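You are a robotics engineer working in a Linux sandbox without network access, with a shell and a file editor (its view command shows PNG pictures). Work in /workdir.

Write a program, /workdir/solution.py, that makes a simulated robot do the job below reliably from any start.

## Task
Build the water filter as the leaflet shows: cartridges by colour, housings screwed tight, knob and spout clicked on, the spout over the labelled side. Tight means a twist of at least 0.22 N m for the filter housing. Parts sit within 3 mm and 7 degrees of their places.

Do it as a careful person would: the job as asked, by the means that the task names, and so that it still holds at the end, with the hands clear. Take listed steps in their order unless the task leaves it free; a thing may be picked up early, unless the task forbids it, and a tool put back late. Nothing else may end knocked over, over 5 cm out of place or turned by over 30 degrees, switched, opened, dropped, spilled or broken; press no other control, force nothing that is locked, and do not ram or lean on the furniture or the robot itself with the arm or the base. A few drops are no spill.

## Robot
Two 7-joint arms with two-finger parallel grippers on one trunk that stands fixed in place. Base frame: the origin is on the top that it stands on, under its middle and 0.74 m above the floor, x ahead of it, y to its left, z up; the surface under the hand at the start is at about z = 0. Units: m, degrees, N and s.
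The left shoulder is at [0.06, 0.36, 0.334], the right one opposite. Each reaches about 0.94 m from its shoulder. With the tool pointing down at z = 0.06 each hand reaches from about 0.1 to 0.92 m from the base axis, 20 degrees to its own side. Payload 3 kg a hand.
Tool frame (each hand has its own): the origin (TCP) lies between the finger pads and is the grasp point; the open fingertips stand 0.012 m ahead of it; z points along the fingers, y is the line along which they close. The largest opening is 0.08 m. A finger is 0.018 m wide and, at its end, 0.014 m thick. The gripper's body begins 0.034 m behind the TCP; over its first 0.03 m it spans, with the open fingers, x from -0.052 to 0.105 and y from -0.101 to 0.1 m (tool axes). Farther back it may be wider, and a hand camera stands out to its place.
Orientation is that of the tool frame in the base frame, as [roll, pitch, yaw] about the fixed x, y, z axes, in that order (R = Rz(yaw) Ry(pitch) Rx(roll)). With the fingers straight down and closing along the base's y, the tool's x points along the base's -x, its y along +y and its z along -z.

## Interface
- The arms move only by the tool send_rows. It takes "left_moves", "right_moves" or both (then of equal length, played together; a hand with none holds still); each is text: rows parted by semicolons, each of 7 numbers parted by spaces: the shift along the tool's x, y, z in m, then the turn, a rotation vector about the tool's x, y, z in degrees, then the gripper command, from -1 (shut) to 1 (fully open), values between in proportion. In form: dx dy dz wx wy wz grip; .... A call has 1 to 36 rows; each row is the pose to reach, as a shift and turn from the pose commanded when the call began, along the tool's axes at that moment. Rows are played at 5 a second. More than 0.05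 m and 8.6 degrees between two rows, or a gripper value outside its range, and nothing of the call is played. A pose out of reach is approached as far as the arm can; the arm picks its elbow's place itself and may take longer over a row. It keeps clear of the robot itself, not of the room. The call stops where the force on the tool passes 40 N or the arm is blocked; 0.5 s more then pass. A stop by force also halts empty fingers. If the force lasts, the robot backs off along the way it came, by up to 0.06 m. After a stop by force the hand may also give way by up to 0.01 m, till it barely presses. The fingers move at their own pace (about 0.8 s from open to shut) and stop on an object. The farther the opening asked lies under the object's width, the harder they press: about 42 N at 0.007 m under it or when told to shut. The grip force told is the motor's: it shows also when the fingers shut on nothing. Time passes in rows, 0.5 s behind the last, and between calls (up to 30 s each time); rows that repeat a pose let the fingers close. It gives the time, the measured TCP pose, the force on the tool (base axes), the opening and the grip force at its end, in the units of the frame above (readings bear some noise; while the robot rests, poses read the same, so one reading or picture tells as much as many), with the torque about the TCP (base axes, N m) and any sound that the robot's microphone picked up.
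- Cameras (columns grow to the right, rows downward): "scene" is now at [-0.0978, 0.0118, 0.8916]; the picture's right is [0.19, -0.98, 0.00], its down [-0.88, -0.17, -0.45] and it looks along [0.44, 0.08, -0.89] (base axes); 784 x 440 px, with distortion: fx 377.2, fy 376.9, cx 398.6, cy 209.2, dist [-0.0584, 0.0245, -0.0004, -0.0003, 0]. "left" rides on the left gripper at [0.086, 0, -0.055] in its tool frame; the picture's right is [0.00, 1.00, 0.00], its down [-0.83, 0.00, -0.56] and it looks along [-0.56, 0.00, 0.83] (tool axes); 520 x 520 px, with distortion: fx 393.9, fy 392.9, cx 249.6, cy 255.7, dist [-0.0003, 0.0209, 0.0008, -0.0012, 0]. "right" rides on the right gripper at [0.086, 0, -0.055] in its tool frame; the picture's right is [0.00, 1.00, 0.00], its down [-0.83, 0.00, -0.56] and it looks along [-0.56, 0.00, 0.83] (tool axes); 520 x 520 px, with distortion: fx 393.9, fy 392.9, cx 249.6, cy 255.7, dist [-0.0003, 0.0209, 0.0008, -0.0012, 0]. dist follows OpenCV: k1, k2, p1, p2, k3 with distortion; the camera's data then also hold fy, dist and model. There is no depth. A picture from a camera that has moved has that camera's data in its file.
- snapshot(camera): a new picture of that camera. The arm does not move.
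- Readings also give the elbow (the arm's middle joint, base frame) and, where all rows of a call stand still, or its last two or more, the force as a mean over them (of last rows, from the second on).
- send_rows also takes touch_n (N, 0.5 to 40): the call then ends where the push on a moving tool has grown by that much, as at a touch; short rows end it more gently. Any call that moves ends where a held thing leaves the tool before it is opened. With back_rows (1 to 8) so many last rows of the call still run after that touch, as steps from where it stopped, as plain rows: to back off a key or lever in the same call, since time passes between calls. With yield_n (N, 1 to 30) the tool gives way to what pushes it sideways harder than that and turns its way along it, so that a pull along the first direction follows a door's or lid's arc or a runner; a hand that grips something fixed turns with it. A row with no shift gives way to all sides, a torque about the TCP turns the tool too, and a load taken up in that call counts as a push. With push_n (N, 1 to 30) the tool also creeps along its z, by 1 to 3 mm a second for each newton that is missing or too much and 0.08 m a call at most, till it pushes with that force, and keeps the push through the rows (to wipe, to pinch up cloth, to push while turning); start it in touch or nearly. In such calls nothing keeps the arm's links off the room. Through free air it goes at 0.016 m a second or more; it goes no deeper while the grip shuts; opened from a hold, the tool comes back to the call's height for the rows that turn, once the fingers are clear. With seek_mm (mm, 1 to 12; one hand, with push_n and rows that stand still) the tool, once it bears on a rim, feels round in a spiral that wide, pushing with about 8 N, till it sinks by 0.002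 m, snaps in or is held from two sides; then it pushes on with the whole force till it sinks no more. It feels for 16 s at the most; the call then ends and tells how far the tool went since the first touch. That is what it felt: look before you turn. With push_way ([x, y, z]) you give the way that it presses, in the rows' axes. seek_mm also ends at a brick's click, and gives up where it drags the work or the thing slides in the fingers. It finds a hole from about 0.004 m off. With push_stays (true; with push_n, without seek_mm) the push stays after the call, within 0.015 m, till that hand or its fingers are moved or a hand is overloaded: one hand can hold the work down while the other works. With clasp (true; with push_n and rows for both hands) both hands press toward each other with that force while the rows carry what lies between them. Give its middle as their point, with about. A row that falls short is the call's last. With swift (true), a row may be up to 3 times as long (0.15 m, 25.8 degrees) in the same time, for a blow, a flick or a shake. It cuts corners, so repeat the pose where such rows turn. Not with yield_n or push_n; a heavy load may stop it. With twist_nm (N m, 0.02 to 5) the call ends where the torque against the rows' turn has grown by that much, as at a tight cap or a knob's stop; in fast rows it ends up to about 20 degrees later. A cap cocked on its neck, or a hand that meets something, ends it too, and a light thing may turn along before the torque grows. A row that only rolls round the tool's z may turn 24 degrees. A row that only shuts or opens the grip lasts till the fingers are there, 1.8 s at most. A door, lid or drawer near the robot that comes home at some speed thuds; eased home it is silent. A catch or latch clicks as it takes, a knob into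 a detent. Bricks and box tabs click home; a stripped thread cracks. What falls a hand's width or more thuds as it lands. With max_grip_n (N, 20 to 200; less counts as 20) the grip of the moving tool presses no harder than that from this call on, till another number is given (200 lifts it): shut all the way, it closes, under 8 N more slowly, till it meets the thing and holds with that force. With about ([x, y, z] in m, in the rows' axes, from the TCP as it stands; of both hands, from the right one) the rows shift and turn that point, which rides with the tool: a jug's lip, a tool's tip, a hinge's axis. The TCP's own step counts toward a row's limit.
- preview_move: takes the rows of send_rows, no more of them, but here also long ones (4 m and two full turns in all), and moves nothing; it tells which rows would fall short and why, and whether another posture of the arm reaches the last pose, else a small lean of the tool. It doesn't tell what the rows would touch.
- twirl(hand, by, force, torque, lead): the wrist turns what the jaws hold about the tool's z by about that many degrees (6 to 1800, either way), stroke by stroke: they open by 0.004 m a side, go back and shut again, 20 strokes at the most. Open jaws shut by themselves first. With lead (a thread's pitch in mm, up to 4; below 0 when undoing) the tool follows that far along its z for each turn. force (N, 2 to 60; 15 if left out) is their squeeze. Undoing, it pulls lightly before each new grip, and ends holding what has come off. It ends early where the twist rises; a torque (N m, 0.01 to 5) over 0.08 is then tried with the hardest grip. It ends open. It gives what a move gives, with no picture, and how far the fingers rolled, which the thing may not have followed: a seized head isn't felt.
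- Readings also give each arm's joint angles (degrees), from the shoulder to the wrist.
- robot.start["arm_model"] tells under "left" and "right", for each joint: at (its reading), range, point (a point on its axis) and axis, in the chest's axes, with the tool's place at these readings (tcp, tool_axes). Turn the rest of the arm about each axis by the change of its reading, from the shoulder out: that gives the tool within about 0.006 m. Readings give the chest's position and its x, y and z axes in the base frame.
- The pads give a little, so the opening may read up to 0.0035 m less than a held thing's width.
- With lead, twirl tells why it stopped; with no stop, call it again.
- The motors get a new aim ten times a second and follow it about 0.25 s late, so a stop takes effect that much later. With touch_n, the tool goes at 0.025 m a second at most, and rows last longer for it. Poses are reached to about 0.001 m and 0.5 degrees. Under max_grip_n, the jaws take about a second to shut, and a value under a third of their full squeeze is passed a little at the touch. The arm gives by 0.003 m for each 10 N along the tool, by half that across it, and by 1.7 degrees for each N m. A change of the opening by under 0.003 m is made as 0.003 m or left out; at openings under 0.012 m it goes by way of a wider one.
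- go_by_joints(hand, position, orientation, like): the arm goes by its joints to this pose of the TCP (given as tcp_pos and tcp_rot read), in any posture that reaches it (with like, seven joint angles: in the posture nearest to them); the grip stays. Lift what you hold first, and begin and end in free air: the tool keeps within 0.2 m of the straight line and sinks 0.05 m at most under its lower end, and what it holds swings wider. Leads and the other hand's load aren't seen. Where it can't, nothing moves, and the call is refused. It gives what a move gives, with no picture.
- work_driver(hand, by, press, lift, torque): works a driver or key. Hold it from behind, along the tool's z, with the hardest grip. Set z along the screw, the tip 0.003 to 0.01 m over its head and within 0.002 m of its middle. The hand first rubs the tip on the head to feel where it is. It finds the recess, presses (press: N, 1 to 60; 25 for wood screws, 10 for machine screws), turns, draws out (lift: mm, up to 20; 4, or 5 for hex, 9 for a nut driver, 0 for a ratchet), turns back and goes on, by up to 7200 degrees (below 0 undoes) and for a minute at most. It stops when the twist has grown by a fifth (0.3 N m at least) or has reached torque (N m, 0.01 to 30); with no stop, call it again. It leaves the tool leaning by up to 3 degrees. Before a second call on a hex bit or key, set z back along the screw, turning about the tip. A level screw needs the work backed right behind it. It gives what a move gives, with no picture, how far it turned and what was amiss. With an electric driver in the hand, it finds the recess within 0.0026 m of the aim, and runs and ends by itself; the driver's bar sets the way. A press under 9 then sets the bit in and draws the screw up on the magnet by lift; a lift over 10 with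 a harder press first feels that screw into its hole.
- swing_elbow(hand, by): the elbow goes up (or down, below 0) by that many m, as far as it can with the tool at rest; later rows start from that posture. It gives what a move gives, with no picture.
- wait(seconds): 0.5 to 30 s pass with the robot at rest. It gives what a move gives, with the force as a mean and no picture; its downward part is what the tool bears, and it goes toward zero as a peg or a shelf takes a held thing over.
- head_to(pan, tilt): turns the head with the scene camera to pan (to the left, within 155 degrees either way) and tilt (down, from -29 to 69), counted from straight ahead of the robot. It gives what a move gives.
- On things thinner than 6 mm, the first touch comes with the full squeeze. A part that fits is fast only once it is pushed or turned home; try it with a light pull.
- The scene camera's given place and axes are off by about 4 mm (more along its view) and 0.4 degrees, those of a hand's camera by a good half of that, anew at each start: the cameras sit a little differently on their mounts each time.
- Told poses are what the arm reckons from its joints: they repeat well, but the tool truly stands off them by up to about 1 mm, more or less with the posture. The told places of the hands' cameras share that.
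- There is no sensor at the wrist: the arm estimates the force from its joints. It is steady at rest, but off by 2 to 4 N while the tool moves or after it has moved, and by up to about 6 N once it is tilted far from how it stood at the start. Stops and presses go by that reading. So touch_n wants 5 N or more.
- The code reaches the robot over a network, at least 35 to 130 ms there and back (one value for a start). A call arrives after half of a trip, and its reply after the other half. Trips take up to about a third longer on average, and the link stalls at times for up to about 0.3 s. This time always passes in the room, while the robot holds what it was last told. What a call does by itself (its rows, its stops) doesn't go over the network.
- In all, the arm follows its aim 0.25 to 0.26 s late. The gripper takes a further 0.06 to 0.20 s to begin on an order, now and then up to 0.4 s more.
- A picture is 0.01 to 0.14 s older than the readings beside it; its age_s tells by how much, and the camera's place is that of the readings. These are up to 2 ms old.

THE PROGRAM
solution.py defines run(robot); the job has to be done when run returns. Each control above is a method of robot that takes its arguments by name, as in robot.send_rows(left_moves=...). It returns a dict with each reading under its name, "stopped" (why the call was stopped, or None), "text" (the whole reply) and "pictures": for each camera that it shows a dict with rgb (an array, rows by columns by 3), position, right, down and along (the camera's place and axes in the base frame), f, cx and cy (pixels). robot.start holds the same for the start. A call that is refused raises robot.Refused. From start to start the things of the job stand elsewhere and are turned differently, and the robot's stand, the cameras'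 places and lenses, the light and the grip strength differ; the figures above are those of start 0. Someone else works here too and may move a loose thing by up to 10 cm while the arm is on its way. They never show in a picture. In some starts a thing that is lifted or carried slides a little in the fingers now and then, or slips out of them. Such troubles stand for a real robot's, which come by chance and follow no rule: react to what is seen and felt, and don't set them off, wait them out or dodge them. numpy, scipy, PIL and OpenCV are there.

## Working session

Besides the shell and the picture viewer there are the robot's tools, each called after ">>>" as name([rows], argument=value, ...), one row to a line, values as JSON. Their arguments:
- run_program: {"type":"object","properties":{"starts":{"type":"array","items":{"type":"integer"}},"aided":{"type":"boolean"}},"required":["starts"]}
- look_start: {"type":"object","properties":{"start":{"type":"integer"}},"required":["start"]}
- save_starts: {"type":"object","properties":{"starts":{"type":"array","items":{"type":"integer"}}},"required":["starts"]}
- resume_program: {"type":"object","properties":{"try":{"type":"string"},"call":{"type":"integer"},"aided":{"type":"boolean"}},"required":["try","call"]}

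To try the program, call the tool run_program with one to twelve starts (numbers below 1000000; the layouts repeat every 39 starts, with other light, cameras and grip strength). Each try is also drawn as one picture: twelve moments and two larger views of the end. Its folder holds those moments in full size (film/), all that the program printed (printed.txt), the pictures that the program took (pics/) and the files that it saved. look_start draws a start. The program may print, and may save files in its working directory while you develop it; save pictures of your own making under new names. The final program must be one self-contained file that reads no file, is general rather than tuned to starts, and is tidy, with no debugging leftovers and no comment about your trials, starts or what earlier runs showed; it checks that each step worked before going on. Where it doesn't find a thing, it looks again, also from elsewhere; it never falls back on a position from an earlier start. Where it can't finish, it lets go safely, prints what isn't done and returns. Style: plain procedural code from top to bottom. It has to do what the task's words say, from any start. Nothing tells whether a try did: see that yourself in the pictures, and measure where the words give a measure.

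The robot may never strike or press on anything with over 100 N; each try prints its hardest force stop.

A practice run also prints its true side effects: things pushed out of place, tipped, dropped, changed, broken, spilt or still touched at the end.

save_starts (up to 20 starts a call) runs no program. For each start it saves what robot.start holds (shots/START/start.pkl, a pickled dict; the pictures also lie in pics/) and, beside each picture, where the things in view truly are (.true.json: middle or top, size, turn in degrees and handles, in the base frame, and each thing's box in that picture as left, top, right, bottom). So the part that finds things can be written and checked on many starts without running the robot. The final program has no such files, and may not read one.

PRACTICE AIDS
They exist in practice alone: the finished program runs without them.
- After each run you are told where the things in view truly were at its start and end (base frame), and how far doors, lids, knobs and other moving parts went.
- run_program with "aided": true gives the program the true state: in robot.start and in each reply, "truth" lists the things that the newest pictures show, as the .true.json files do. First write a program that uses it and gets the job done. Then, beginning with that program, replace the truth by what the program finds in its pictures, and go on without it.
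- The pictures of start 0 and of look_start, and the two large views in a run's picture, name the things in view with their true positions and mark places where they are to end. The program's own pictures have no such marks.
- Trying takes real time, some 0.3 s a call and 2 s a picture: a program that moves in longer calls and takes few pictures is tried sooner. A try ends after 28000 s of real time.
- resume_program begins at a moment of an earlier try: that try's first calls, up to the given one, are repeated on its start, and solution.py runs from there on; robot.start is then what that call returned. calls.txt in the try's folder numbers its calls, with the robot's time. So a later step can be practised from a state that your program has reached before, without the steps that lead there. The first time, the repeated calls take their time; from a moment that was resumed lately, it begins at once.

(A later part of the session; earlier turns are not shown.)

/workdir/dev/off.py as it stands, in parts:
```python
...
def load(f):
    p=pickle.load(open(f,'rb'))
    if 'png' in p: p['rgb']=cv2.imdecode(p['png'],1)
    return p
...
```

```bash
cd /workdir; cat src/p6.py; cat dev/t15.py; cat dev/off.py
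```

```text
# ---------------------------------------------------------------------------------- planning
# A hold is a thing's pose in the tool's frame, a grip the tool's pose in the thing's frame.

def grasp(kind, lean, depth):
    """The hold of a thing taken this far under its top, which leans toward the camera."""
    return turn(Y, -lean) @ turn(X, 180) @ shift(z=depth - SIZE[kind][1])


SLANTS = ((25, 0.012), (45, 0.012), (-45, 0.01), (-60, 0.012), (75, 0.012), (90, 0.012), (90, 0.03),
          (90, 0.05), (-90, 0.06), (90, 0.085), (-90, 0.1))
HOLDS = {
    'ring': [shift(0, side * 0.026, FINGERTIP) @ turn(X, 180) for side in (1, -1)],
    'cartridge': [grasp('cartridge', *way) for way in ((0, 0.015), *SLANTS)],
    'housing': [grasp('housing', *way) for way in ((0, 0.011), *SLANTS)],
    'knob': [grasp('knob', lean, 0.003) for lean in (0, 35, -35)],
    'spout': [turn(Z, yaw) @ turn(Y, 180) @ shift(-0.003, 0, -0.138) for yaw in (0, 180)],
}
OPENING = {'ring': 0.014, 'cartridge': 0.053, 'housing': 0.071, 'knob': 0.042, 'spout': 0.028}
SKINS = {kind: skin(SOLIDS[kind], 0.016) for kind in HOLDS}
FINGER_SKINS = {kind: skin(fingers(opening), 0.01) for kind, opening in OPENING.items()}
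BODY_SKIN = skin(GRIPPER_BODY, 0.016)
SAFE_HEIGHT = 0.215
NO_SITE = {'cost': np.inf}


def cheapest(sites):
    return min(sites, key=lambda site: site['cost'], default=NO_SITE)


def riders(*names):
    return [name for name, thing in things.items() if thing['on'] in names]


def surroundings(*ignored):
    """The table, the wall, what stands beside the table, and the things."""
    far, right, left = state['table']
    room = [block((-1, 2), (-2, 2), (-1, -0.003)), block((far, 2), (-2, 2), (-1, 2)),
            block((0.1, 2), (-2, right - 0.03), (-1, 0.3)), block((0.1, 2), (left + 0.05, 2), (-1, 0.3))]
    return room + solids_of(all_but(*ignored))


def parked(hand, place):
    """The posture in which an arm leaves most room to the other one, which works at this place."""
    away = place[:2] - [0.06, -0.36 * MIRROR[hand]]
    facing = np.degrees(np.arctan2(MIRROR[hand] * away[Y], away[X])).clip(-30, 80)
    return PARKED + (length(away) < 0.3) * (facing - PARKED[0]) * np.array([1, 0, -1, 0, 0, 0, 0])


def ball_gap(centres, radii, other_centres, other_radii):
    square = ((centres ** 2).sum(-1)[..., None] + (other_centres ** 2).sum(-1)[..., None, :]
              - 2 * centres @ np.swapaxes(other_centres, -1, -2))
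    return (np.sqrt(abs(square)) - radii[:, None] - other_radii).min((-1, -2))


def arm_room(hand, posture, solids, other_posture, last_link=7):
    """The room that an arm has to spare from the solids and the robot; below zero is too little."""
    balls, other = arm_balls(hand, posture), arm_balls(OTHER[hand], other_posture)
    moving, outer, inner = BALL_LINK > 2, BALL_LINK > 4, BALL_LINK < 3
    counted = moving & (BALL_LINK <= last_link)
    return np.min([
        (distance(balls[:, counted], solids) - BALL_RADIUS[counted]).min(1) - 0.008,
        (distance(balls[:, moving], STAND[:2]) - BALL_RADIUS[moving]).min(1) - 0.008,
        ball_gap(balls[:, moving], BALL_RADIUS[moving], other, BALL_RADIUS) - 0.035,
        ball_gap(balls[:, outer], BALL_RADIUS[outer], balls[:, inner], BALL_RADIUS[inner]) - 0.015,
        np.minimum(posture - LOWEST, HIGHEST - posture).min(1) * 0.01 - 0.02], 0)


def strain(hand, posture):
    """A cost that favours a high elbow, and joints far from their limits and near where they are."""
    margin = np.minimum(posture - LOWEST, HIGHEST - posture).clip(0)
    return ((0.4 / (margin + 2)).sum(1) + 0.001 * abs(posture[:, 2])
            + 0.0004 * abs(posture - joints(hand)).max(1) + 0.66 - links(hand, posture)[:, 4, Z, 3])


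def gripper_room(kind, tools, rises, solids):
    """The room that the open gripper has to spare on its way straight down to each tool pose."""
    room = np.where((abs(tools[:, Z, Y]) < 0.3) & (tools[:, Z, Z] < 0.1), 1.0, -1.0)
    for points, margin in ((FINGER_SKINS[kind], 0.002), (BODY_SKIN, 0.009)):
        for rise in rises:
            if room.max() > 0:
                gaps = distance(apply(rise @ tools[room > 0], points), solids + STAND, 0.04)
                room[room > 0] = np.minimum(room[room > 0], gaps.min(1) - margin)
    return room


def turning_room(hand, posture, index, way, tools, room, solids, other):
    """How many degrees the tool can go on from each posture through a circle of poses."""
    free, span = True, 0
    for step in range(1, 12):
        at = (index + way * step) % len(tools)
        posture, arrived = follow(hand, posture, tools[at])
        free = (free & arrived & (room[at] > 0) & (arm_room(hand, posture, solids, other, 6) > 0)
                & (np.minimum(posture - LOWEST, HIGHEST - posture)[:, 6] > 15))
        span = span + free * 360 / len(tools)
    return span


def best_site(hand, name, pose, hold, touched=None, screwing=False):
    """The best way for a hand to come straight down to a thing at this pose, and go up again.

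    A site gives the grip, the posture to begin from and, for screwing, the turn back and ahead.
    """
    kind = things[name]['kind']
    shape = apply(pose, SKINS[kind])
    heights = np.linspace(0, 0.1 if screwing else SAFE_HEIGHT - shape[:, Z].min(), 7)
    rises, enough = shift(z=heights), heights > 0.07
    everything, solids = surroundings(name), surroundings(name, *filter(None, [touched]))
    if not screwing:
        above = surroundings(name, touched, *riders('base') * (touched == 'base'))
        if distance(apply(rises[1:], shape), above, 0.01).min() < 0:
            return NO_SITE
        enough &= distance(apply(rises, shape), everything, 0.03).min(1) > 0.02
    grips = turn(Z, np.arange(0, 360, 15 if kind in SIZE else 360)) @ inverse(hold)
    tools, other = pose @ grips, parked(OTHER[hand], pose[:3, 3])
    room = gripper_room(kind, tools, rises[[0, 1, 2, 4, 6]], solids)
    found = [postures(hand, tool) if spare > 0 else np.zeros((0, 7)) for tool, spare in zip(tools, room)]
    index, low = np.repeat(np.arange(len(tools)), [len(some) for some in found]), np.vstack(found)
    if not len(low):
        return NO_SITE
    whim = state['whim'] * (state['random'].random(len(tools)) + state['random'].random())
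    cost = (0.002 / (abs(room) + 0.002) + abs(tools[:, Z, Y]) + whim)[index] + strain(hand, low)
    best = np.argsort(cost)[:400]
    spare = arm_room(hand, low[best], solids, other, 6)
    order = np.argsort(cost[best] + 0.002 / spare.clip(1e-9))[:40]
    index, low, cost, spare = index[best[order]], low[best[order]], cost[best[order]], spare[order]
    back = ahead = 0 * cost
    if screwing:
        back, ahead = (turning_room(hand, low, index, way, tools, room, solids, other) for way in (1, -1))
        cost += 100 / (back + ahead + 1e-9)
    site, high = NO_SITE, low
    for level in range(1, len(rises)):
        high, arrived = follow(hand, high, rises[level] @ tools[index])
        spare = np.minimum(spare, arm_room(hand, high, solids, other, 6)) * arrived
        if enough[level] and spare.max() > 0:
            free = (spare > 0) & (arm_room(hand, high, everything, other) > -0.005)
            total = (cost + 0.002 / (spare.clip(0) + 0.003) + 0.5 * strain(hand, high)
                     + 10 * (heights[-1] - heights[level]) + np.where(free, 0, np.inf))
            best = total.argmin()
            if total[best] < min(site['cost'], 5):
                site = {'cost': total[best], 'hand': hand, 'name': name, 'pose': pose, 'hold': hold,
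                        'grip': grips[index[best]], 'above': high[best], 'back': back[best],
                        'ahead': ahead[best]}
    return site


def fitting_site(hand, name, place, hold):
    """The site for fitting a thing; none if it hangs too slanted in the fingers."""
    if things[name]['kind'] != 'spout' and hold[Z, Z] > -0.87:
        return NO_SITE
    return best_site(hand, name, things['base']['pose'] @ place, hold, 'base')


def resting_site(hand, name, hold, place, upright):
    """A site in free room on the table, upright only where a hand can take the thing on from there."""
    kind = things[name]['kind']
    stances = [np.eye(4)] if upright else turn(Z, np.arange(0, 360, 90)) @ lying(kind)[0]
    if gripper_room(kind, stances[0] @ turn(Z, np.array([0, 180])) @ inverse(hold) + shift(0.4) - np.eye(4),
                    [np.eye(4)], surroundings(*things)).max() < 0:
        return NO_SITE
    takers = [(one, top) for top in HOLDS[kind][:2] for one in HANDS
              if upright and fitting_site(one, name, place, top)['cost'] < np.inf]
    far, right, left = state['table']
    spots = grid(np.arange(0.2, far - 0.12, 0.03), np.arange(right + 0.1, left - 0.1, 0.03), 0)
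    solids = solids_of(all_but(name)) + STAND
    room = np.min([distance(spots + [0, 0, z], solids, 0.1 if upright else 0.2) for z in (0.02, 0.12)], 0)
    goal = (things['base']['pose'] @ place)[:3, 3]
    cost = (0.3 * length(spots - goal) + 0.3 * length(spots - middle_of(name)) - 3 * room
            + abs(length(spots - [0.06, -0.36 * MIRROR[hand], 0]) - 0.45))
    cost[room < (0.055 if upright else 0.09)] = np.inf
    for _ in range(10):
        if cost.min() < np.inf:
            spot = spots[cost.argmin()]
            cost[length(spots - spot) < 0.08] = np.inf
            for pose in shift(*spot) @ stances:
                site = best_site(hand, name, pose, hold)
                if site['cost'] < 2 and (not upright or any(best_site(one, name, pose, top)['cost'] < 2
                                                            for one, top in takers)):
                    return site
    return NO_SITE


def picking_site(names, place):
    """Choose one of the things, a hand and a hold: to fit it at once, or else to put it better."""
    picks = []
    for name in sorted(names, key=lambda name: round(tilt_of(things[name]['pose']) / 90)):
        thing, best = things[name], NO_SITE
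        for hold in HOLDS[thing['kind']]:
            if best['cost'] > 1.2:
                for hand in HANDS:
                    site = best_site(hand, name, thing['pose'], hold, thing['on'])
                    if site['cost'] < np.inf:
                        picks.append(site)
                        more = fitting_site(hand, name, place, hold)['cost'] + 3 * (1 + hold[Z, Z])
                        best = cheapest([best, dict(site, cost=site['cost'] + more)])
        if best['cost'] < np.inf:
            return best
    for upright in (True, False):
        for site in sorted(picks, key=lambda site: site['cost']):
            thing = things[site['name']]
            if thing['kind'] != 'spout' and (upright or tilt_of(thing['pose']) > 45):
                if resting_site(site['hand'], site['name'], site['hold'], place, upright)['cost'] < np.inf:
                    return site
    return NO_SITE


def screwing_site(name):
    site = NO_SITE
    for hold in HOLDS['housing'][:2]:
        if site['cost'] > 1.8:
            site = cheapest([site] + [best_site(hand, name, things[name]['pose'], hold, 'base', True)
                                      for hand in HANDS])
    return site


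def route(hand, goal):
    """Postures between which the arm, with its load, can go straight to the goal."""
    load = state['load'] if state['load'] and state['load']['hand'] == hand else None
    solids = surroundings(*[load['name']] if load else [])
    start, other = joints(hand), joints(OTHER[hand])

    def room(posture):
        spare = arm_room(hand, posture, solids, other)
        if load:
            shape = apply(tool_at(hand, posture) @ load['hold'], SKINS[things[load['name']]['kind']])
            inner = BALL_LINK < 5
            spare = np.min([
                spare, distance(shape, solids + STAND).min(1) - 0.015,
                ball_gap(arm_balls(hand, posture)[:, inner], BALL_RADIUS[inner], shape, 0.015),
                ball_gap(arm_balls(OTHER[hand], other), BALL_RADIUS, shape, 0.015)], 0)
        return spare

    def passable(first, second):
        steps = np.arange(int(abs(first - second).max() / 2) + 3)
        spare = room(np.linspace(first, second, len(steps)))
        need = np.minimum(spare[0] + 0.001 * steps, spare[-1] + 0.001 * steps[::-1])
        return (spare > np.minimum(need - 0.004, 0.008)).all()

    if passable(start, goal):
        return [goal]
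    random = state['random']
    middles = np.vstack([np.linspace(start, goal, 200), np.linspace(start, OVERHEAD, 100),
                         np.linspace(goal, OVERHEAD, 100)])
    middles += random.normal(0, 1, middles.shape) * random.uniform(3, 30, (len(middles), 1))
    nodes = np.vstack([start, goal, middles[room(middles) > 0.025]])
    cost = length(nodes[:, None] - nodes) ** 1.2 + 100
    for _ in range(150):
        before = dijkstra(cost, indices=1, return_predecessors=True)[1]
        path = [0]
        while before[path[-1]] >= 0:
            path.append(before[path[-1]])
        blocked = next(((a, b) for a, b in zip(path, path[1:]) if not passable(nodes[a], nodes[b])), None)
        if blocked:
            cost[blocked] = cost[blocked[::-1]] = np.inf
        elif path[-1] == 1:
            return nodes[path[1:]]
    raise Trouble('the arm has no free way')
import sys,time,json; sys.path.insert(0,'dev')
from off import *
m=build(); S,turn=m.shift,m.turn
def truth(s):
    T=[]
    for c in ('scene','left','right'):
        for t in json.load(open(f'shots/{s}/pics/000_{c}.true.json'))['things']:
            if not any(u['name']==t['name'] and u['centre']==t['centre'] for u in T): T.append(t)
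    return T
def setup(s,flip):
    reset(m); m.state['whim']=0; st=pickle.load(open(f'shots/{s}/start.pkl','rb')); v=view(m,dict(st['pictures']['scene'],reply=st),'scene'); m.hide(v,v['robot'])
    m.state['table']=m.table_limits([v]); n={}
    add=lambda name,kind,T,on=None: m.things.__setitem__(name,dict(kind=kind,pose=T,on=on))
    for t in truth(s):
        N=t['name']; P=S(*t['centre'][:2])
        def num(k): n[k]=n.get(k,0)+1; return f'{k} {n[k]}'
        if 'leaflet' in N: add('leaflet','leaflet',P@turn(2,t['yaw']+90))
        elif 'filter base' in N: add('base','base',P@turn(2,t['yaw']))
        elif 'ribbed parts board' in N: add('board','board',P@turn(2,t['yaw'])); add('spout','spout',P@turn(2,t['yaw'])@m.SPOUT_ON_BOARD,'board')
        elif 'sealing ring' in N: add(num('ring'),'ring',P@S(z=0.02),'board')
        elif 'cartridge' in N: add({'sed':'beige','car':'black','min':'blue'}[N[:3]]+' cartridge','cartridge',P)
        elif 'valve knob' in N: add('knob','knob',P)
        elif 'filter housing' in N: add(num('housing'),'housing',P@turn(2,t['yaw']+flip)@m.lying('housing')[0] if t['tilt']>45 else P)
    m.state['reply']={h+'_joint angles':m.OVERHEAD.copy() for h in m.HANDS}
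legs=[]
def travel(h,q):
    o=m.OTHER[h]
    P=m.parked(o,m.tool_at(h,q)[:3,3])
    if abs(m.joints(o)-P).max()>5:
        legs.append(len(m.route(o,P))); m.state['reply'][o+'_joint angles']=P
    legs.append(len(m.route(h,q))); m.state['reply'][h+'_joint angles']=q
def lean(hold): return round(np.degrees(np.arctan2(hold[0,2],-hold[2,2])))
def job(names,place):
    out=''
    for k in range(3):
        s=m.picking_site(names,place)
        if s['cost']==np.inf: print('[NO PICK]',end=' '); name=names[0]; break
        name,h,hold=s['name'],s['hand'],s['hold']; names=[name]; out+=h[0]+(str(lean(hold)) if lean(hold) else '')
        travel(h,s['above']); m.state['load']=dict(hand=h,name=name,hold=hold); m.things[name]['on']=None
        s=m.fitting_site(h,name,place,hold)
        if s['cost']<np.inf: travel(h,s['above']); out+='(%.1f)'%s['cost']; break
        s=m.resting_site(h,name,hold,place,True)
        if s['cost']==np.inf: s=m.resting_site(h,name,hold,place,False)
        travel(h,s['above']); m.things[name]['pose']=s['pose']; m.state['load']=None; out+='>' if m.tilt_of(s['pose'])<1 else '_'
    m.state['load']=None; m.things[name].update(pose=m.things['base']['pose']@place,on='base')
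    if 'housing' in name:
        s=m.screwing_site(name)
        if s['cost']==np.inf: out+='[NO SCREW]'
        else: travel(s['hand'],s['above']); out+='*'+s['hand'][0]+'%d'%(s['back']+s['ahead'])+('T' if lean(s['hold']) else '')
    print(out,end=' ')
if __name__=='__main__':
  for s in map(int,sys.argv[2:]):
    setup(s,int(sys.argv[1])); t0=time.time(); print(s,end=': '); legs.clear()
    free=lambda k:sorted([n for n,t in m.things.items() if t['kind']==k and t['on']!='base'],key=lambda n:m.tilt_of(m.things[n]['pose']))
    try:
        for x in m.NECKS: job(free('ring'),S(x,0,0.036))
        print('|',end=' ')
        for x,c in zip(m.NECKS,m.COLOURS): job([c+' cartridge'],S(x,0,0.037))
        print('|',end=' ')
        for x in m.NECKS: job(free('housing'),S(x,0,0.042))
        print('|',end=' ')
        job(['knob'],S(m.STEM,0,0.045)); job(['spout'],S(m.SOCKET,0,0.042)@turn(2,-90))
    except m.Trouble as e: print('TROUBLE',e,end='')
    print('legs',len(legs),sum(legs),'t',round(time.time()-t0),flush=True)
import sys,pickle,glob,types,numpy as np,cv2
np.set_printoptions(precision=4,suppress=True,linewidth=220)
def build(parts=None):
    src=''.join(open(f).read() for f in sorted(glob.glob('/workdir/src/p*.py')))
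    m=types.ModuleType('sol'); exec(compile(src,'sol','exec'),m.__dict__); m.time=types.SimpleNamespace(sleep=lambda s:0); return m
def load(f):
    p=pickle.load(open(f,'rb'))
    if 'png' in p: p['rgb']=cv2.imdecode(p['png'],1)
    return p
def reset(m):
    m.state.clear(); m.things.clear(); m.state.update(wood={},mount={},random=np.random.default_rng(0),load=None)
def view(m,p,cam=None):
    cam=cam or p.get('cam','right')
    class R:
        def snapshot(s,camera): return dict(p.get('reply',{}),pictures={camera:p})
    m.state['robot']=R()
    if 'reply' not in p:
        old=m.robot_solids
        if 'tool' in p:
            T=np.eye(4); T[:3,3],T[:3,:3]=p['tool']; m.robot_solids=lambda c:m.placed(T,m.fingers(p['gap']))
        else: m.robot_solids=lambda c:[]
        m.state['wood'].setdefault(cam,np.array([.55,.05,4.6]))
        v=m.take_picture(cam); m.robot_solids=old
    else: v=m.take_picture(cam)
    v['rgb']=p['rgb']; v['truth']=p.get('truth'); return v
def overlay(m,v,items,sc=2,crop=True,hiding=[]):
    im=cv2.resize(v['rgb'][:,:,::-1],None,fx=sc,fy=sc,interpolation=cv2.INTER_CUBIC); U=[]
    for kind,T in items:
        P,N=m.outline_points(v,kind,T,hiding); uv=(m.project(v,m.apply(T,P))+.5)*sc-.5; U.append(uv)
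        for q in uv: cv2.circle(im,(int(round(q[0])),int(round(q[1]))),1 if sc>2 else 0,(0,255,0),-1)
    U=np.vstack(U)
    if crop and len(U):
        a=(U.min(0)-25).clip(0).astype(int); b=(U.max(0)+25).astype(int); im=im[a[1]:b[1],a[0]:b[0]]
    return im
def sheet(ims,out,W=1600):
    rows=[];cur=[];w=0
    for i in ims:
        if w+i.shape[1]>W and cur: rows.append(cur);cur=[];w=0
        cur.append(i[:,:W]);w+=i.shape[1]
    rows.append(cur); R=[]
    for r in rows:
        H=max(i.shape[0] for i in r); x=np.hstack([cv2.copyMakeBorder(i,0,H-i.shape[0],0,0,0) for i in r]); R.append(cv2.copyMakeBorder(x,0,0,0,max(0,W-x.shape[1]),0)[:,:W])
    cv2.imwrite(out,np.vstack(R))
```

View /workdir/start0/pics/000_scene.png

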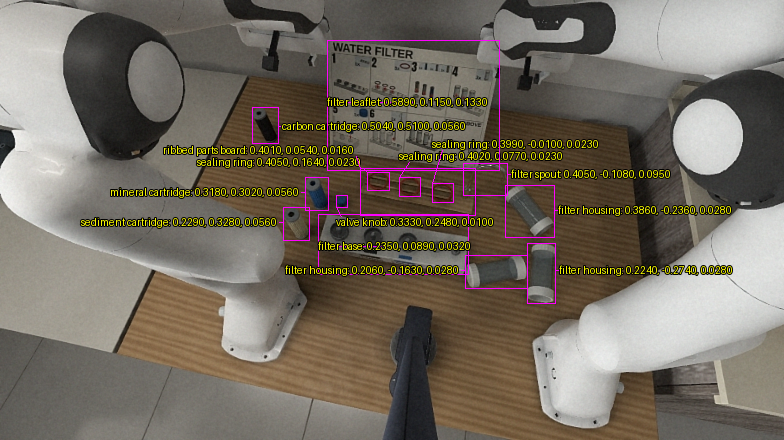

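```bash
cd /workdir; cat dev/t12.py; cat dev/t16.py; ls runs view dev; cat solution.py | tail -60
```

```text
import sys,time,json; sys.path.insert(0,'dev')
from off import *
m=build()
KEY={'leaflet':'leaflet','base':'filter base','board':'board','ring':'ring','housing':'housing','knob':'knob','beige cartridge':'sediment','black cartridge':'carbon','blue cartridge':'mineral'}
def truths(s):
    T=[]
    for c in ('left','right','scene'):
        T+=load(f'runs/019_start{s}/A_{c}.pkl')['truth']
        j=json.load(open(f'shots/{s}/pics/000_{c}.true.json')); T+=j['things'] if isinstance(j,dict) else j
    return T
def err(name,TR):
    T=m.things[name]['pose']; kind=m.things[name]['kind']; c=m.middle_of(name)
    t=min([t for t in TR if KEY.get(name,KEY.get(kind)) in t['name']],key=lambda t:np.linalg.norm(c[:2]-t['centre'][:2]),default=None)
    if t is None: return '?'
    yaw=np.degrees(np.arctan2(T[1,0],T[0,0])) if m.tilt_of(T)<10 else np.degrees(np.arctan2(T[1,2],T[0,2]))
    e=np.linalg.norm((c-t['centre'])[:2])*1000; dy=(yaw-t['yaw']-(90 if kind=='leaflet' else 0)+180)%360-180
    if kind=='housing': dy=(dy+45)%90-45
    return 'e%d'%e+(' y%d'%dy if kind in('leaflet','base','board') or m.tilt_of(T)>45 else '')+('!!' if e>12 or abs(m.tilt_of(T)-t['tilt'])>20 else '')
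for s in map(int,sys.argv[1:]):
    reset(m); t0=time.time()
    V=[view(m,load(f'runs/019_start{s}/A_{c}.pkl')) for c in ('left','right','scene')]
    for v in V: m.hide(v,v['robot'])
    m.state['table']=m.table_limits(V); TR=truths(s)
    print('\nstart',s,end=' ')
    for name in ['base','leaflet','housing 1','housing 2','housing 3','blue cartridge','black cartridge','beige cartridge','knob','board','ring 1','ring 2','ring 3']:
        m.find(V,name); print(name[:4],'%d'%(100*m.state['score']),err(name,TR),end=' ')
        if name=='base':
            T,q=m.level_fit(V[:2],name,0.006); m.things[name]['pose']=T
            _,mount,q2=m.fit(V[2:],'base',T,T,np.zeros(6),[],[.003,.003,.004,.4,.4,.4]); V[2]['pose']=V[2]['pose']@mount; del V[2]['free']; m.hide(V[2],V[2]['robot'])
            print('->',err(name,TR),'%.2f %.2f'%(q,q2),end=' ')
        elif 0:
            T,q=m.level_fit(V,name,0.004); m.things[name]['pose']=T; print('->',err(name,TR),'%.2f'%q,end=' ')
        print('|',end=' ')
        if name!='board':
            for v in V: m.hide(v,m.solids_of([name]))
    print(round(time.time()-t0))
import sys; sys.path.insert(0,'dev')
from t15 import *
setup(2,0); P=m.things['base']['pose']@S(m.NECKS[0],0,0.042); hold=m.HOLDS['housing'][0]
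for dz in (0,0.03,0.07,0.1):
    Q=np.vstack([m.postures('right',S(z=dz)@P@turn(2,y)@m.inverse(hold)) for y in range(0,360,15)])
    mar=np.minimum(Q-m.LOWEST,m.HIGHEST-Q)[:,:6].min(1); sp=m.arm_room('right',Q,m.surroundings('base'),m.PARKED,6)
    o=np.argsort(-np.minimum(mar/100,sp))[:3]; print(dz,len(Q))
    for i in o: print('  ',Q[i].round(),round(mar[i],1),round(sp[i],3),m.links('right',Q[i])[4,:3,3])
print(m.state['table'])
dev:
D1.pkl
data.py
e1.py
e10.py
e11.py
e12.py
e13.py
e2.py
e3.py
e4.py
e5.py
e6.py
e7.py
e8.py
e9.py
lib0.py
mont.py
off.py
t1.py
t10.py
t11.py
t12.py
t13.py
t14.py
t15.py
t16.py
t17.py
t2.py
t3.py
t4.py
t5.py
t6.py
t7.py
t8.py
t9.py
vis0.py

runs:
002_start1
004_start0
005_start0
006_start0
007_start0
008_start0
009_start0
010_start0
011_start7
012_start0
013_start0
013_start39
014_start2
014_start23
015_start23
016_start23
017_start2
018_start2
019_start1
019_start10
019_start14
019_start24
019_start26
019_start28
019_start3
019_start36
019_start4
019_start5
019_start6
019_start8

view:
a.png
b.png
        q0=joints(h)
        for f in (0.33,0.67,1): one(q0+(q-q0)*f)
BALLS=A([
 [0,0,0,-0.27,0.085],[0,-0.08,0,-0.28,0.08],
 [1,0,0,-0.17,0.06],[1,0,-0.03,-0.09,0.06],[1,0,-0.07,0,0.062],[1,0,0,0,0.06],
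 [2,0,0.07,0,0.062],[2,0,0.035,0.08,0.06],[2,0,0,0.16,0.058],
 [3,0,0,0.23,0.058],[3,0.045,0.03,0.28,0.058],[3,0.0825,0.055,0.316,0.056],
 [4,0,-0.055,0,0.056],[4,-0.045,-0.03,0.04,0.058],[4,-0.0825,0,0.10,0.058],
 [5,0,0,-0.22,0.058],[5,0,0.04,-0.17,0.045],[5,0,0.07,-0.115,0.04],[5,0,0.08,-0.06,0.04],[5,0,0.075,0,0.055],
 [6,0,0,0,0.055],[6,-0.088,0,-0.035,0.05],[6,-0.088,0,0.02,0.05],
 [7,0,0,-0.13,0.047],[7,0,0.075,-0.11,0.03],[7,0,-0.075,-0.11,0.03],[7,0,0.077,-0.06,0.032],[7,0,-0.077,-0.06,0.032],[7,0,0.035,-0.065,0.034],[7,0,-0.035,-0.065,0.034],[7,-0.03,0,-0.06,0.028],[7,0.093,0,-0.065,0.024],[7,0.05,0,-0.08,0.018],[7,0,0.048,-0.012,0.024],[7,0,-0.048,-0.012,0.024]])
LINK=BALLS[:,0].astype(int)
def balls(h,q):
    s=SIDE[h]; q=np.moveaxis(np.asarray(q),-1,0)
    R1=rz(s*q[0]);R2=R1@ry(q[1]);R3=R2@rz(s*q[2]); R4=R3@ry(q[3]); R5=R4@rz(s*q[4]); R6=R5@ry(q[5])
    E=SH[h]+R3@UP; W=E+R4@FO; O=SH[h]+0*E
    Rs=np.stack([rz(0*q[0]),R1,R2,R3,R4,R5,R6,R6@rz(s*q[6])],-3); Os=np.stack([O,O,O,O,E,W,W,W+R6@HA],-2)
    return Os[...,LINK,:]+np.einsum('...nij,nj->...ni',Rs[...,LINK,:,:],BALLS[:,1:4])
OTHER={'left':'right','right':'left'}
def qcost(h,Q):
    a=balls(h,Q); b=balls(OTHER[h],joints(OTHER[h])); r=BALLS[:,4]
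    d=(np.linalg.norm(a[:,9:,None]-b[None,None],axis=3)-r[9:,None]-r).min((1,2))-0.03
    e=(np.linalg.norm(a[:,15:,None]-a[:,None,:9],axis=3)-r[15:,None]-r[:9]).min((1,2))-0.01
    z=np.clip(a[...,2],0,0.9); m=(np.linalg.norm(a-np.stack([-0.12*z,0*z,z],-1),axis=2)-r).min(1)-0.025
    c=np.minimum(np.minimum(d,e),m); l=np.minimum(Q-LIM[:,0],LIM[:,1]-Q)
    return np.where(c>0,0.002/(c+0.005),99)+0.003*(1/(l+0.02)).sum(1)+0.05*abs(Q[:,2])-a[:,11,2]
def goj(h,p,R,q=None):
    if q is None:
        Q=ik(h,A(p),R); c=qcost(h,Q); q=Q[c.argmin()]
        if c.min()>50: print('no free posture',h,p)
    def one(q):
        p,R,_,_=fk(h,q)
        S['r']=S['robot'].go_by_joints(hand=h,position=[float(v) for v in p],orientation=[float(v) for v in Rot.from_matrix(R).as_euler('xyz',degrees=True)],like=[float(v) for v in np.degrees(q)])
    try: one(q)
    except S['robot'].Refused as e:
        print('refused',e,np.round(np.degrees(joints(h))),np.round(np.degrees(q)))
        q0=joints(h)
        for f in (0.33,0.67,1): one(q0+(q-q0)*f)
def park(h):
    q=np.radians([25,-22,-45,90,0,100,-30]); p,R,_,_=fk(h,q); goj(h,p,R,q)
def show(tag,h):
    r=S['r']; print(tag,h[0],r['time'],r[h+'_tcp_pos'],r[h+'_tcp_rot'],'F',r[h+'_ft_force'],'M',r[h+'_moment'],'gap',r[h+'_finger_gap'],r[h+'_grip_force'])
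    extra=[l[:260] for l in r['text'].split('\n') if not l.startswith(('time','left_','right_','chest','head pan','left joints','right joints','stops so'))]
    if extra: print('    ',extra)
def still(h,n,**kw):
    S['r']=S['robot'].send_rows(**{h+'_moves':';'.join(['0 0 0 0 0 0 %.3f'%S['grip'][h]]*n)},**kw)
def keep(cam,name):
    r=S['robot'].snapshot(camera=cam); p=dict(r['pictures'][cam]); p['png']=cv2.imencode('.png',p.pop('rgb'))[1]
    pickle.dump(dict(p,truth=r.get('truth'),reply={k:v for k,v in S['r'].items() if k not in('pictures','truth')},cam=cam),open(name+'.pkl','wb'))
def goq(h,q):
    q=np.radians(q); p,R,_,_=fk(h,q); goj(h,p,R,q)
def run(robot):
    begin(robot)
    rows={h+'_moves':';'.join('0 0 %.4f 0 0 0 1'%(-(0.43-robot.start[h+'_tcp_pos'][2])*i/4) for i in range(1,5)) for h in('left','right')}
    S['r']=robot.send_rows(**rows)
    for h in('left','right'): goq(h,[0,-19,0,117,0,117,0])
    S['r']=robot.head_to(pan=0,tilt=63)
    for c in('left','right','scene'): keep(c,'A_'+c)
    goq('left',[23,7,0,91,18,122,27]); keep('left','B_left'); park('left')
    goq('right',[23,7,0,91,18,122,27]); keep('right','B_right')
```

```bash
cd /workdir; python3 - <<'E'
import json
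for s in range(39):
    T=[]
    for c in ('scene','left','right'): T+=json.load(open(f'shots/{s}/pics/000_{c}.true.json'))['things']
    b=[t for t in T if t['name']=='filter base'][0]
    print(s,b['centre'],b['yaw'],[round(t['tilt']) for t in T[:14] if 'housing' in t['name']], set(t['name'] for t in T)-{'filter base','ribbed parts board','sealing ring','sediment cartridge','carbon cartridge','mineral cartridge','filter housing','valve knob','filter spout','filter leaflet'})
print(b)
E
cat dev/e12.py | head -80
```

```text
0 [0.235, 0.089, 0.032] -90.0 [90, 90, 90] set()
1 [0.259, 0.166, 0.032] 60.0 [90, 90, 90] set()
2 [0.277, -0.278, 0.032] 88.0 [0, 90, 90] {'rice canister', 'milk pan'}
3 [0.237, 0.048, 0.032] -68.0 [90, 90, 90] set()
4 [0.297, -0.097, 0.032] 95.0 [90, 90, 90] set()
5 [0.172, -0.047, 0.032] -83.0 [90, 90, 90] set()
6 [0.228, -0.005, 0.032] -124.0 [90, 90, 90] set()
7 [0.208, 0.05, 0.032] -102.0 [90, 90, 90] set()
8 [0.251, 0.091, 0.032] 49.0 [90, 90, 90] set()
9 [0.228, 0.069, 0.032] 119.0 [90, 90, 90] set()
10 [0.322, -0.083, 0.032] -91.0 [90, 90, 90] set()
11 [0.231, -0.028, 0.032] 91.0 [90, 90, 90] set()
12 [0.285, -0.037, 0.032] -90.0 [90, 90, 90] set()
13 [0.193, 0.046, 0.032] -106.0 [90, 90, 90] set()
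14 [0.246, 0.11, 0.032] -46.0 [90, 90, 90] set()
15 [0.298, 0.135, 0.032] -104.0 [90, 90, 90] set()
16 [0.263, 0.021, 0.032] -84.0 [90, 90, 90] set()
17 [0.172, 0.045, 0.032] 106.0 [90, 90, 90] set()
18 [0.297, 0.048, 0.032] 90.0 [90, 90, 90] set()
19 [0.256, 0.098, 0.032] -77.0 [90, 90, 90] set()
20 [0.261, 0.063, 0.032] -104.0 [90, 90, 90] set()
21 [0.292, 0.032, 0.032] -77.0 [90, 90, 90] set()
22 [0.245, 0.075, 0.032] 85.0 [90, 90, 90] set()
23 [0.299, 0.036, 0.032] 104.0 [90, 90, 0] set()
24 [0.278, 0.077, 0.032] -101.0 [0, 90, 90] set()
25 [0.313, -0.022, 0.032] -88.0 [90, 90, 90] set()
26 [0.242, 0.115, 0.032] -106.0 [90, 90, 90] set()
27 [0.338, 0.075, 0.032] -92.0 [90, 90, 90] set()
28 [0.228, 0.086, 0.032] 51.0 [0, 90, 90] set()
29 [0.155, 0.03, 0.032] -78.0 [90, 90, 90] set()
30 [0.33, 0.067, 0.032] -91.0 [90, 90, 90] set()
31 [0.235, 0.017, 0.032] 105.0 [90, 90, 90] set()
32 [0.296, -0.01, 0.032] -89.0 [90, 90, 90] set()
33 [0.239, 0.078, 0.032] 44.0 [90, 90, 90] set()
34 [0.262, -0.033, 0.032] -69.0 [90, 90, 90] set()
35 [0.327, -0.048, 0.032] -86.0 [90, 90, 90] set()
36 [0.138, 0.009, 0.032] 79.0 [0, 90, 90] set()
37 [0.23, -0.008, 0.032] -81.0 [0, 90, 90] set()
38 [0.226, -0.067, 0.032] -87.0 [0, 90, 90] set()
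{'name': 'filter base', 'centre': [0.226, -0.067, 0.032], 'size': [0.36, 0.09, 0.064], 'yaw': -87.0, 'tilt': 0, 'foot_top_z': [0.0, 0.064], 'box': [319, 231, 477, 304]}
def run(robot):
    begin(robot); h='right'; b=lambda X,Y=0,Z=0: B(X,Y,Z,(0.277,-0.278),88)
    Rs=rotv([0,0,1],-86)@rotv([0,1,0],3); ps=A([0.4054,-0.0233,0.0125]); G=A([0.003,0,0.138]); RG=frame([0,0,-1],[-1,0,0])
    R=Rs@RG; c=ps+Rs@G
    move(h,c+[0,0,0.07],R,grip=gap(0.03)); tsnap(h,'s0','spout'); exact(h,c,R,step=0.02); show('at',h)
    grip(h,-1,max_grip_n=200); show('grip',h); tsnap(h,'s1','spout'); m=ps+Rs[:,2]*0.01; W=rotv(Rs[:,1],-3.5); c=m+W@(c-m); R=W@R; exact(h,c,R,astep=1.5); tsnap(h,'s1b','spout'); move(h,c+[0,0,0.03],R,step=0.006); still(h,2); show('up',h); tsnap(h,'s1c','board'); move(h,c+[0,0,0.18],R); t=tsnap(h,'s2','spout')
    X=0.105
    if t['tilt']>5: return
    pass; Rs=rotv([0,0,1],-2); R=Rs@RG; c=b(X)+Rs@G; goj(h,c+[0,0,0.19],R); exact(h,c+[0,0,0.068],R); tsnap(h,'s3','spout'); show('over',h)
    move(h,c+[0,0,0.03],R,step=0.003,touch_n=6); show('touch',h); tsnap(h,'s4','spout')
    for f in (10,20,28): still(h,6,push_n=f); show('push',h)
    tsnap(h,'s5','spout')
    p,R=pose(h); move(h,p,rotv([0,0,1],10)@R,astep=2); still(h,3); show('swivel',h); tsnap(h,'s6','spout')
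    move(h,p,R,astep=2); still(h,3); show('swivel',h); tsnap(h,'s7','spout')
    move(h,pose(h)[0]+[0,0,0.012],R,step=0.002,touch_n=28); show('pull',h); tsnap(h,'s8','spout')
    grip(h,gap(0.03)); move(h,c+[0,0,0.12],R); tsnap(h,'s9','spout')
```

```bash
cd /workdir; ls runs/018_start2 runs/014_start23 runs/016_start23; cat runs/016_start23/printed.txt | cut -c1-260 | tail -40
```

```text
runs/014_start23:
calls.txt
film
film.png
h4.pkl
h4.png
h4b.pkl
h4b.png
h5.pkl
h5.png
h6.pkl
h6.png
h6b.pkl
h6b.png
h70.pkl
h70.png
h71.pkl
h71.png
h72.pkl
h72.png
h73.pkl
h73.png
pics
printed.txt
solution.py
w.pkl
w.png

runs/016_start23:
calls.txt
film
film.png
pics
printed.txt
solution.py

runs/018_start2:
calls.txt
film
film.png
pics
printed.txt
s0.pkl
s0.png
s1.pkl
s1.png
s1b.pkl
s1b.png
s1c.pkl
s1c.png
s2.pkl
s2.png
s3.pkl
s3.png
s4.pkl
s4.png
s5.pkl
s5.png
s6.pkl
s6.png
s7.pkl
s7.png
s8.pkl
s8.png
s9.pkl
s9.png
solution.py
open r 39.5 [0.3316, -0.0955, 0.1702] [179.5, -0.1, -179.8] F [1.3, -1.0, 0.2] M [0.1, 0.09, 0.07] gap 0.0666 0.0
back r 42.1 [0.3313, -0.0951, 0.1674] [180.0, -0.2, 53.6] F [-0.6, -0.3, 1.1] M [-0.05, -0.24, 0.03] gap 0.0666 0.1
    {(-111.0, 0, (0.332, -0.096, 0.116)), (104.0, 0, (0.299, 0.035, 0.032))} [71.3, -12.3, -29.2, 159.5, -11.3, 31.5, -181.3]
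grip r 43.9 [0.3319, -0.0953, 0.1675] [180.0, -0.2, 53.2] F [-0.2, -0.8, 1.3] M [0.03, -0.2, 0.05] gap 0.0554 22.9
turn r 47.1 [0.3314, -0.0954, 0.1651] [-180.0, 0.0, 123.2] F [-1.1, 2.1, 0.8] M [-0.44, -0.09, 0.1] gap 0.0551 21.8
    {(-41.0, 0, (0.332, -0.096, 0.114)), (104.0, 0, (0.299, 0.035, 0.032))} [34.5, -10.6, 10.5, 159.6, 3.7, 30.9, 98.4]
open r 48.3 [0.3313, -0.0954, 0.1651] [-180.0, -0.1, 123.2] F [-1.5, 0.9, 0.6] M [-0.21, -0.14, 0.15] gap 0.0663 0.1
back r 51.5 [0.3313, -0.0954, 0.1653] [-179.9, -0.3, 51.8] F [0.3, -2.8, 0.2] M [0.21, -0.11, -0.01] gap 0.0663 0.0
    {(-41.0, 0, (0.332, -0.096, 0.114)), (104.0, 0, (0.299, 0.035, 0.032))} [71.1, -11.9, -29.0, 159.7, -11.0, 30.9, -179.8]
grip r 53.0 [0.3315, -0.0956, 0.1652] [180.0, -0.3, 51.5] F [-0.2, -2.6, 0.9] M [0.18, -0.12, 0.02] gap 0.0556 22.4
turn r 56.2 [0.3317, -0.0958, 0.1627] [-179.9, 0.0, 121.1] F [0.0, -4.1, 0.6] M [-0.15, -0.05, 0.0] gap 0.0556 22.8
    {(29.0, 0, (0.332, -0.096, 0.111)), (104.0, 0, (0.299, 0.035, 0.032))} [35.6, -10.1, 9.2, 159.7, 3.2, 30.4, 100.8]
open r 57.4 [0.3317, -0.0957, 0.1627] [-179.9, -0.1, 121.6] F [0.0, -1.9, 0.9] M [0.08, -0.03, 0.02] gap 0.0655 0.1
back r 60.6 [0.3313, -0.0952, 0.1633] [180.0, -0.4, 52.2] F [-1.3, -2.6, -0.5] M [0.15, -0.15, -0.01] gap 0.0655 0.0
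    {(29.0, 0, (0.332, -0.096, 0.111)), (104.0, 0, (0.299, 0.035, 0.032))} [71.5, -11.6, -29.4, 159.8, -11.1, 30.5, -180.1]
grip r 62.3 [0.3318, -0.0955, 0.1632] [-180.0, -0.3, 51.7] F [-2.2, -2.4, -0.2] M [0.08, -0.25, 0.02] gap 0.0556 22.1
turn r 65.5 [0.3315, -0.0954, 0.1608] [180.0, 0.1, 121.8] F [0.5, 1.3, -1.5] M [-0.43, -0.01, -0.11] gap 0.0556 22.7
    {(99.0, 0, (0.332, -0.096, 0.109)), (104.0, 0, (0.299, 0.035, 0.032))} [36.6, -9.8, 8.3, 159.7, 2.6, 30.0, 100.7]
open r 67.1 [0.3315, -0.0955, 0.1607] [180.0, 0.0, 121.9] F [0.4, 0.1, -1.5] M [-0.17, -0.06, -0.06] gap 0.0655 0.0
back r 70.3 [0.3321, -0.0953, 0.1603] [180.0, -0.3, 52.6] F [-0.1, -2.1, 0.6] M [0.1, -0.03, -0.07] gap 0.0655 0.0
    {(99.0, 0, (0.332, -0.096, 0.109)), (104.0, 0, (0.299, 0.035, 0.032))} [68.6, -10.6, -26.2, 159.7, -9.2, 29.8, -181.9]
grip r 72.0 [0.3318, -0.0954, 0.1602] [-180.0, -0.2, 52.1] F [-0.6, -2.6, 0.9] M [0.16, -0.1, -0.01] gap 0.0556 22.9
turn r 74.9 [0.3317, -0.0956, 0.1588] [-180.0, 0.0, -175.6] F [-1.0, -0.7, 2.9] M [0.14, -0.03, -0.36] gap 0.0546 19.6
     ['stopped in row 12 (right hand): the torque grew by the amount asked; the commanded pose is now the measured one']
    {(103.0, 0, (0.3, 0.036, 0.032)), (-119.0, 0, (0.331, -0.096, 0.107))} [41.6, -9.4, 2.8, 159.9, 0.9, 29.5, 39.1]
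rest r 76.3 [0.3317, -0.0956, 0.1588] [-180.0, 0.0, -174.9] F [-0.8, -1.5, 2.4] M [0.69, 0.03, 0.0] gap 0.0546 22.9
open r 77.3 [0.3315, -0.0954, 0.1587] [-179.8, 0.0, -174.8] F [0.1, 0.1, 1.7] M [-0.09, -0.04, 0.02] gap 0.0658 0.1
    {(103.0, 0, (0.3, 0.036, 0.032)), (-119.0, 0, (0.331, -0.096, 0.107))} [41.6, -9.3, 2.9, 159.8, 0.6, 29.7, 38.8]
```

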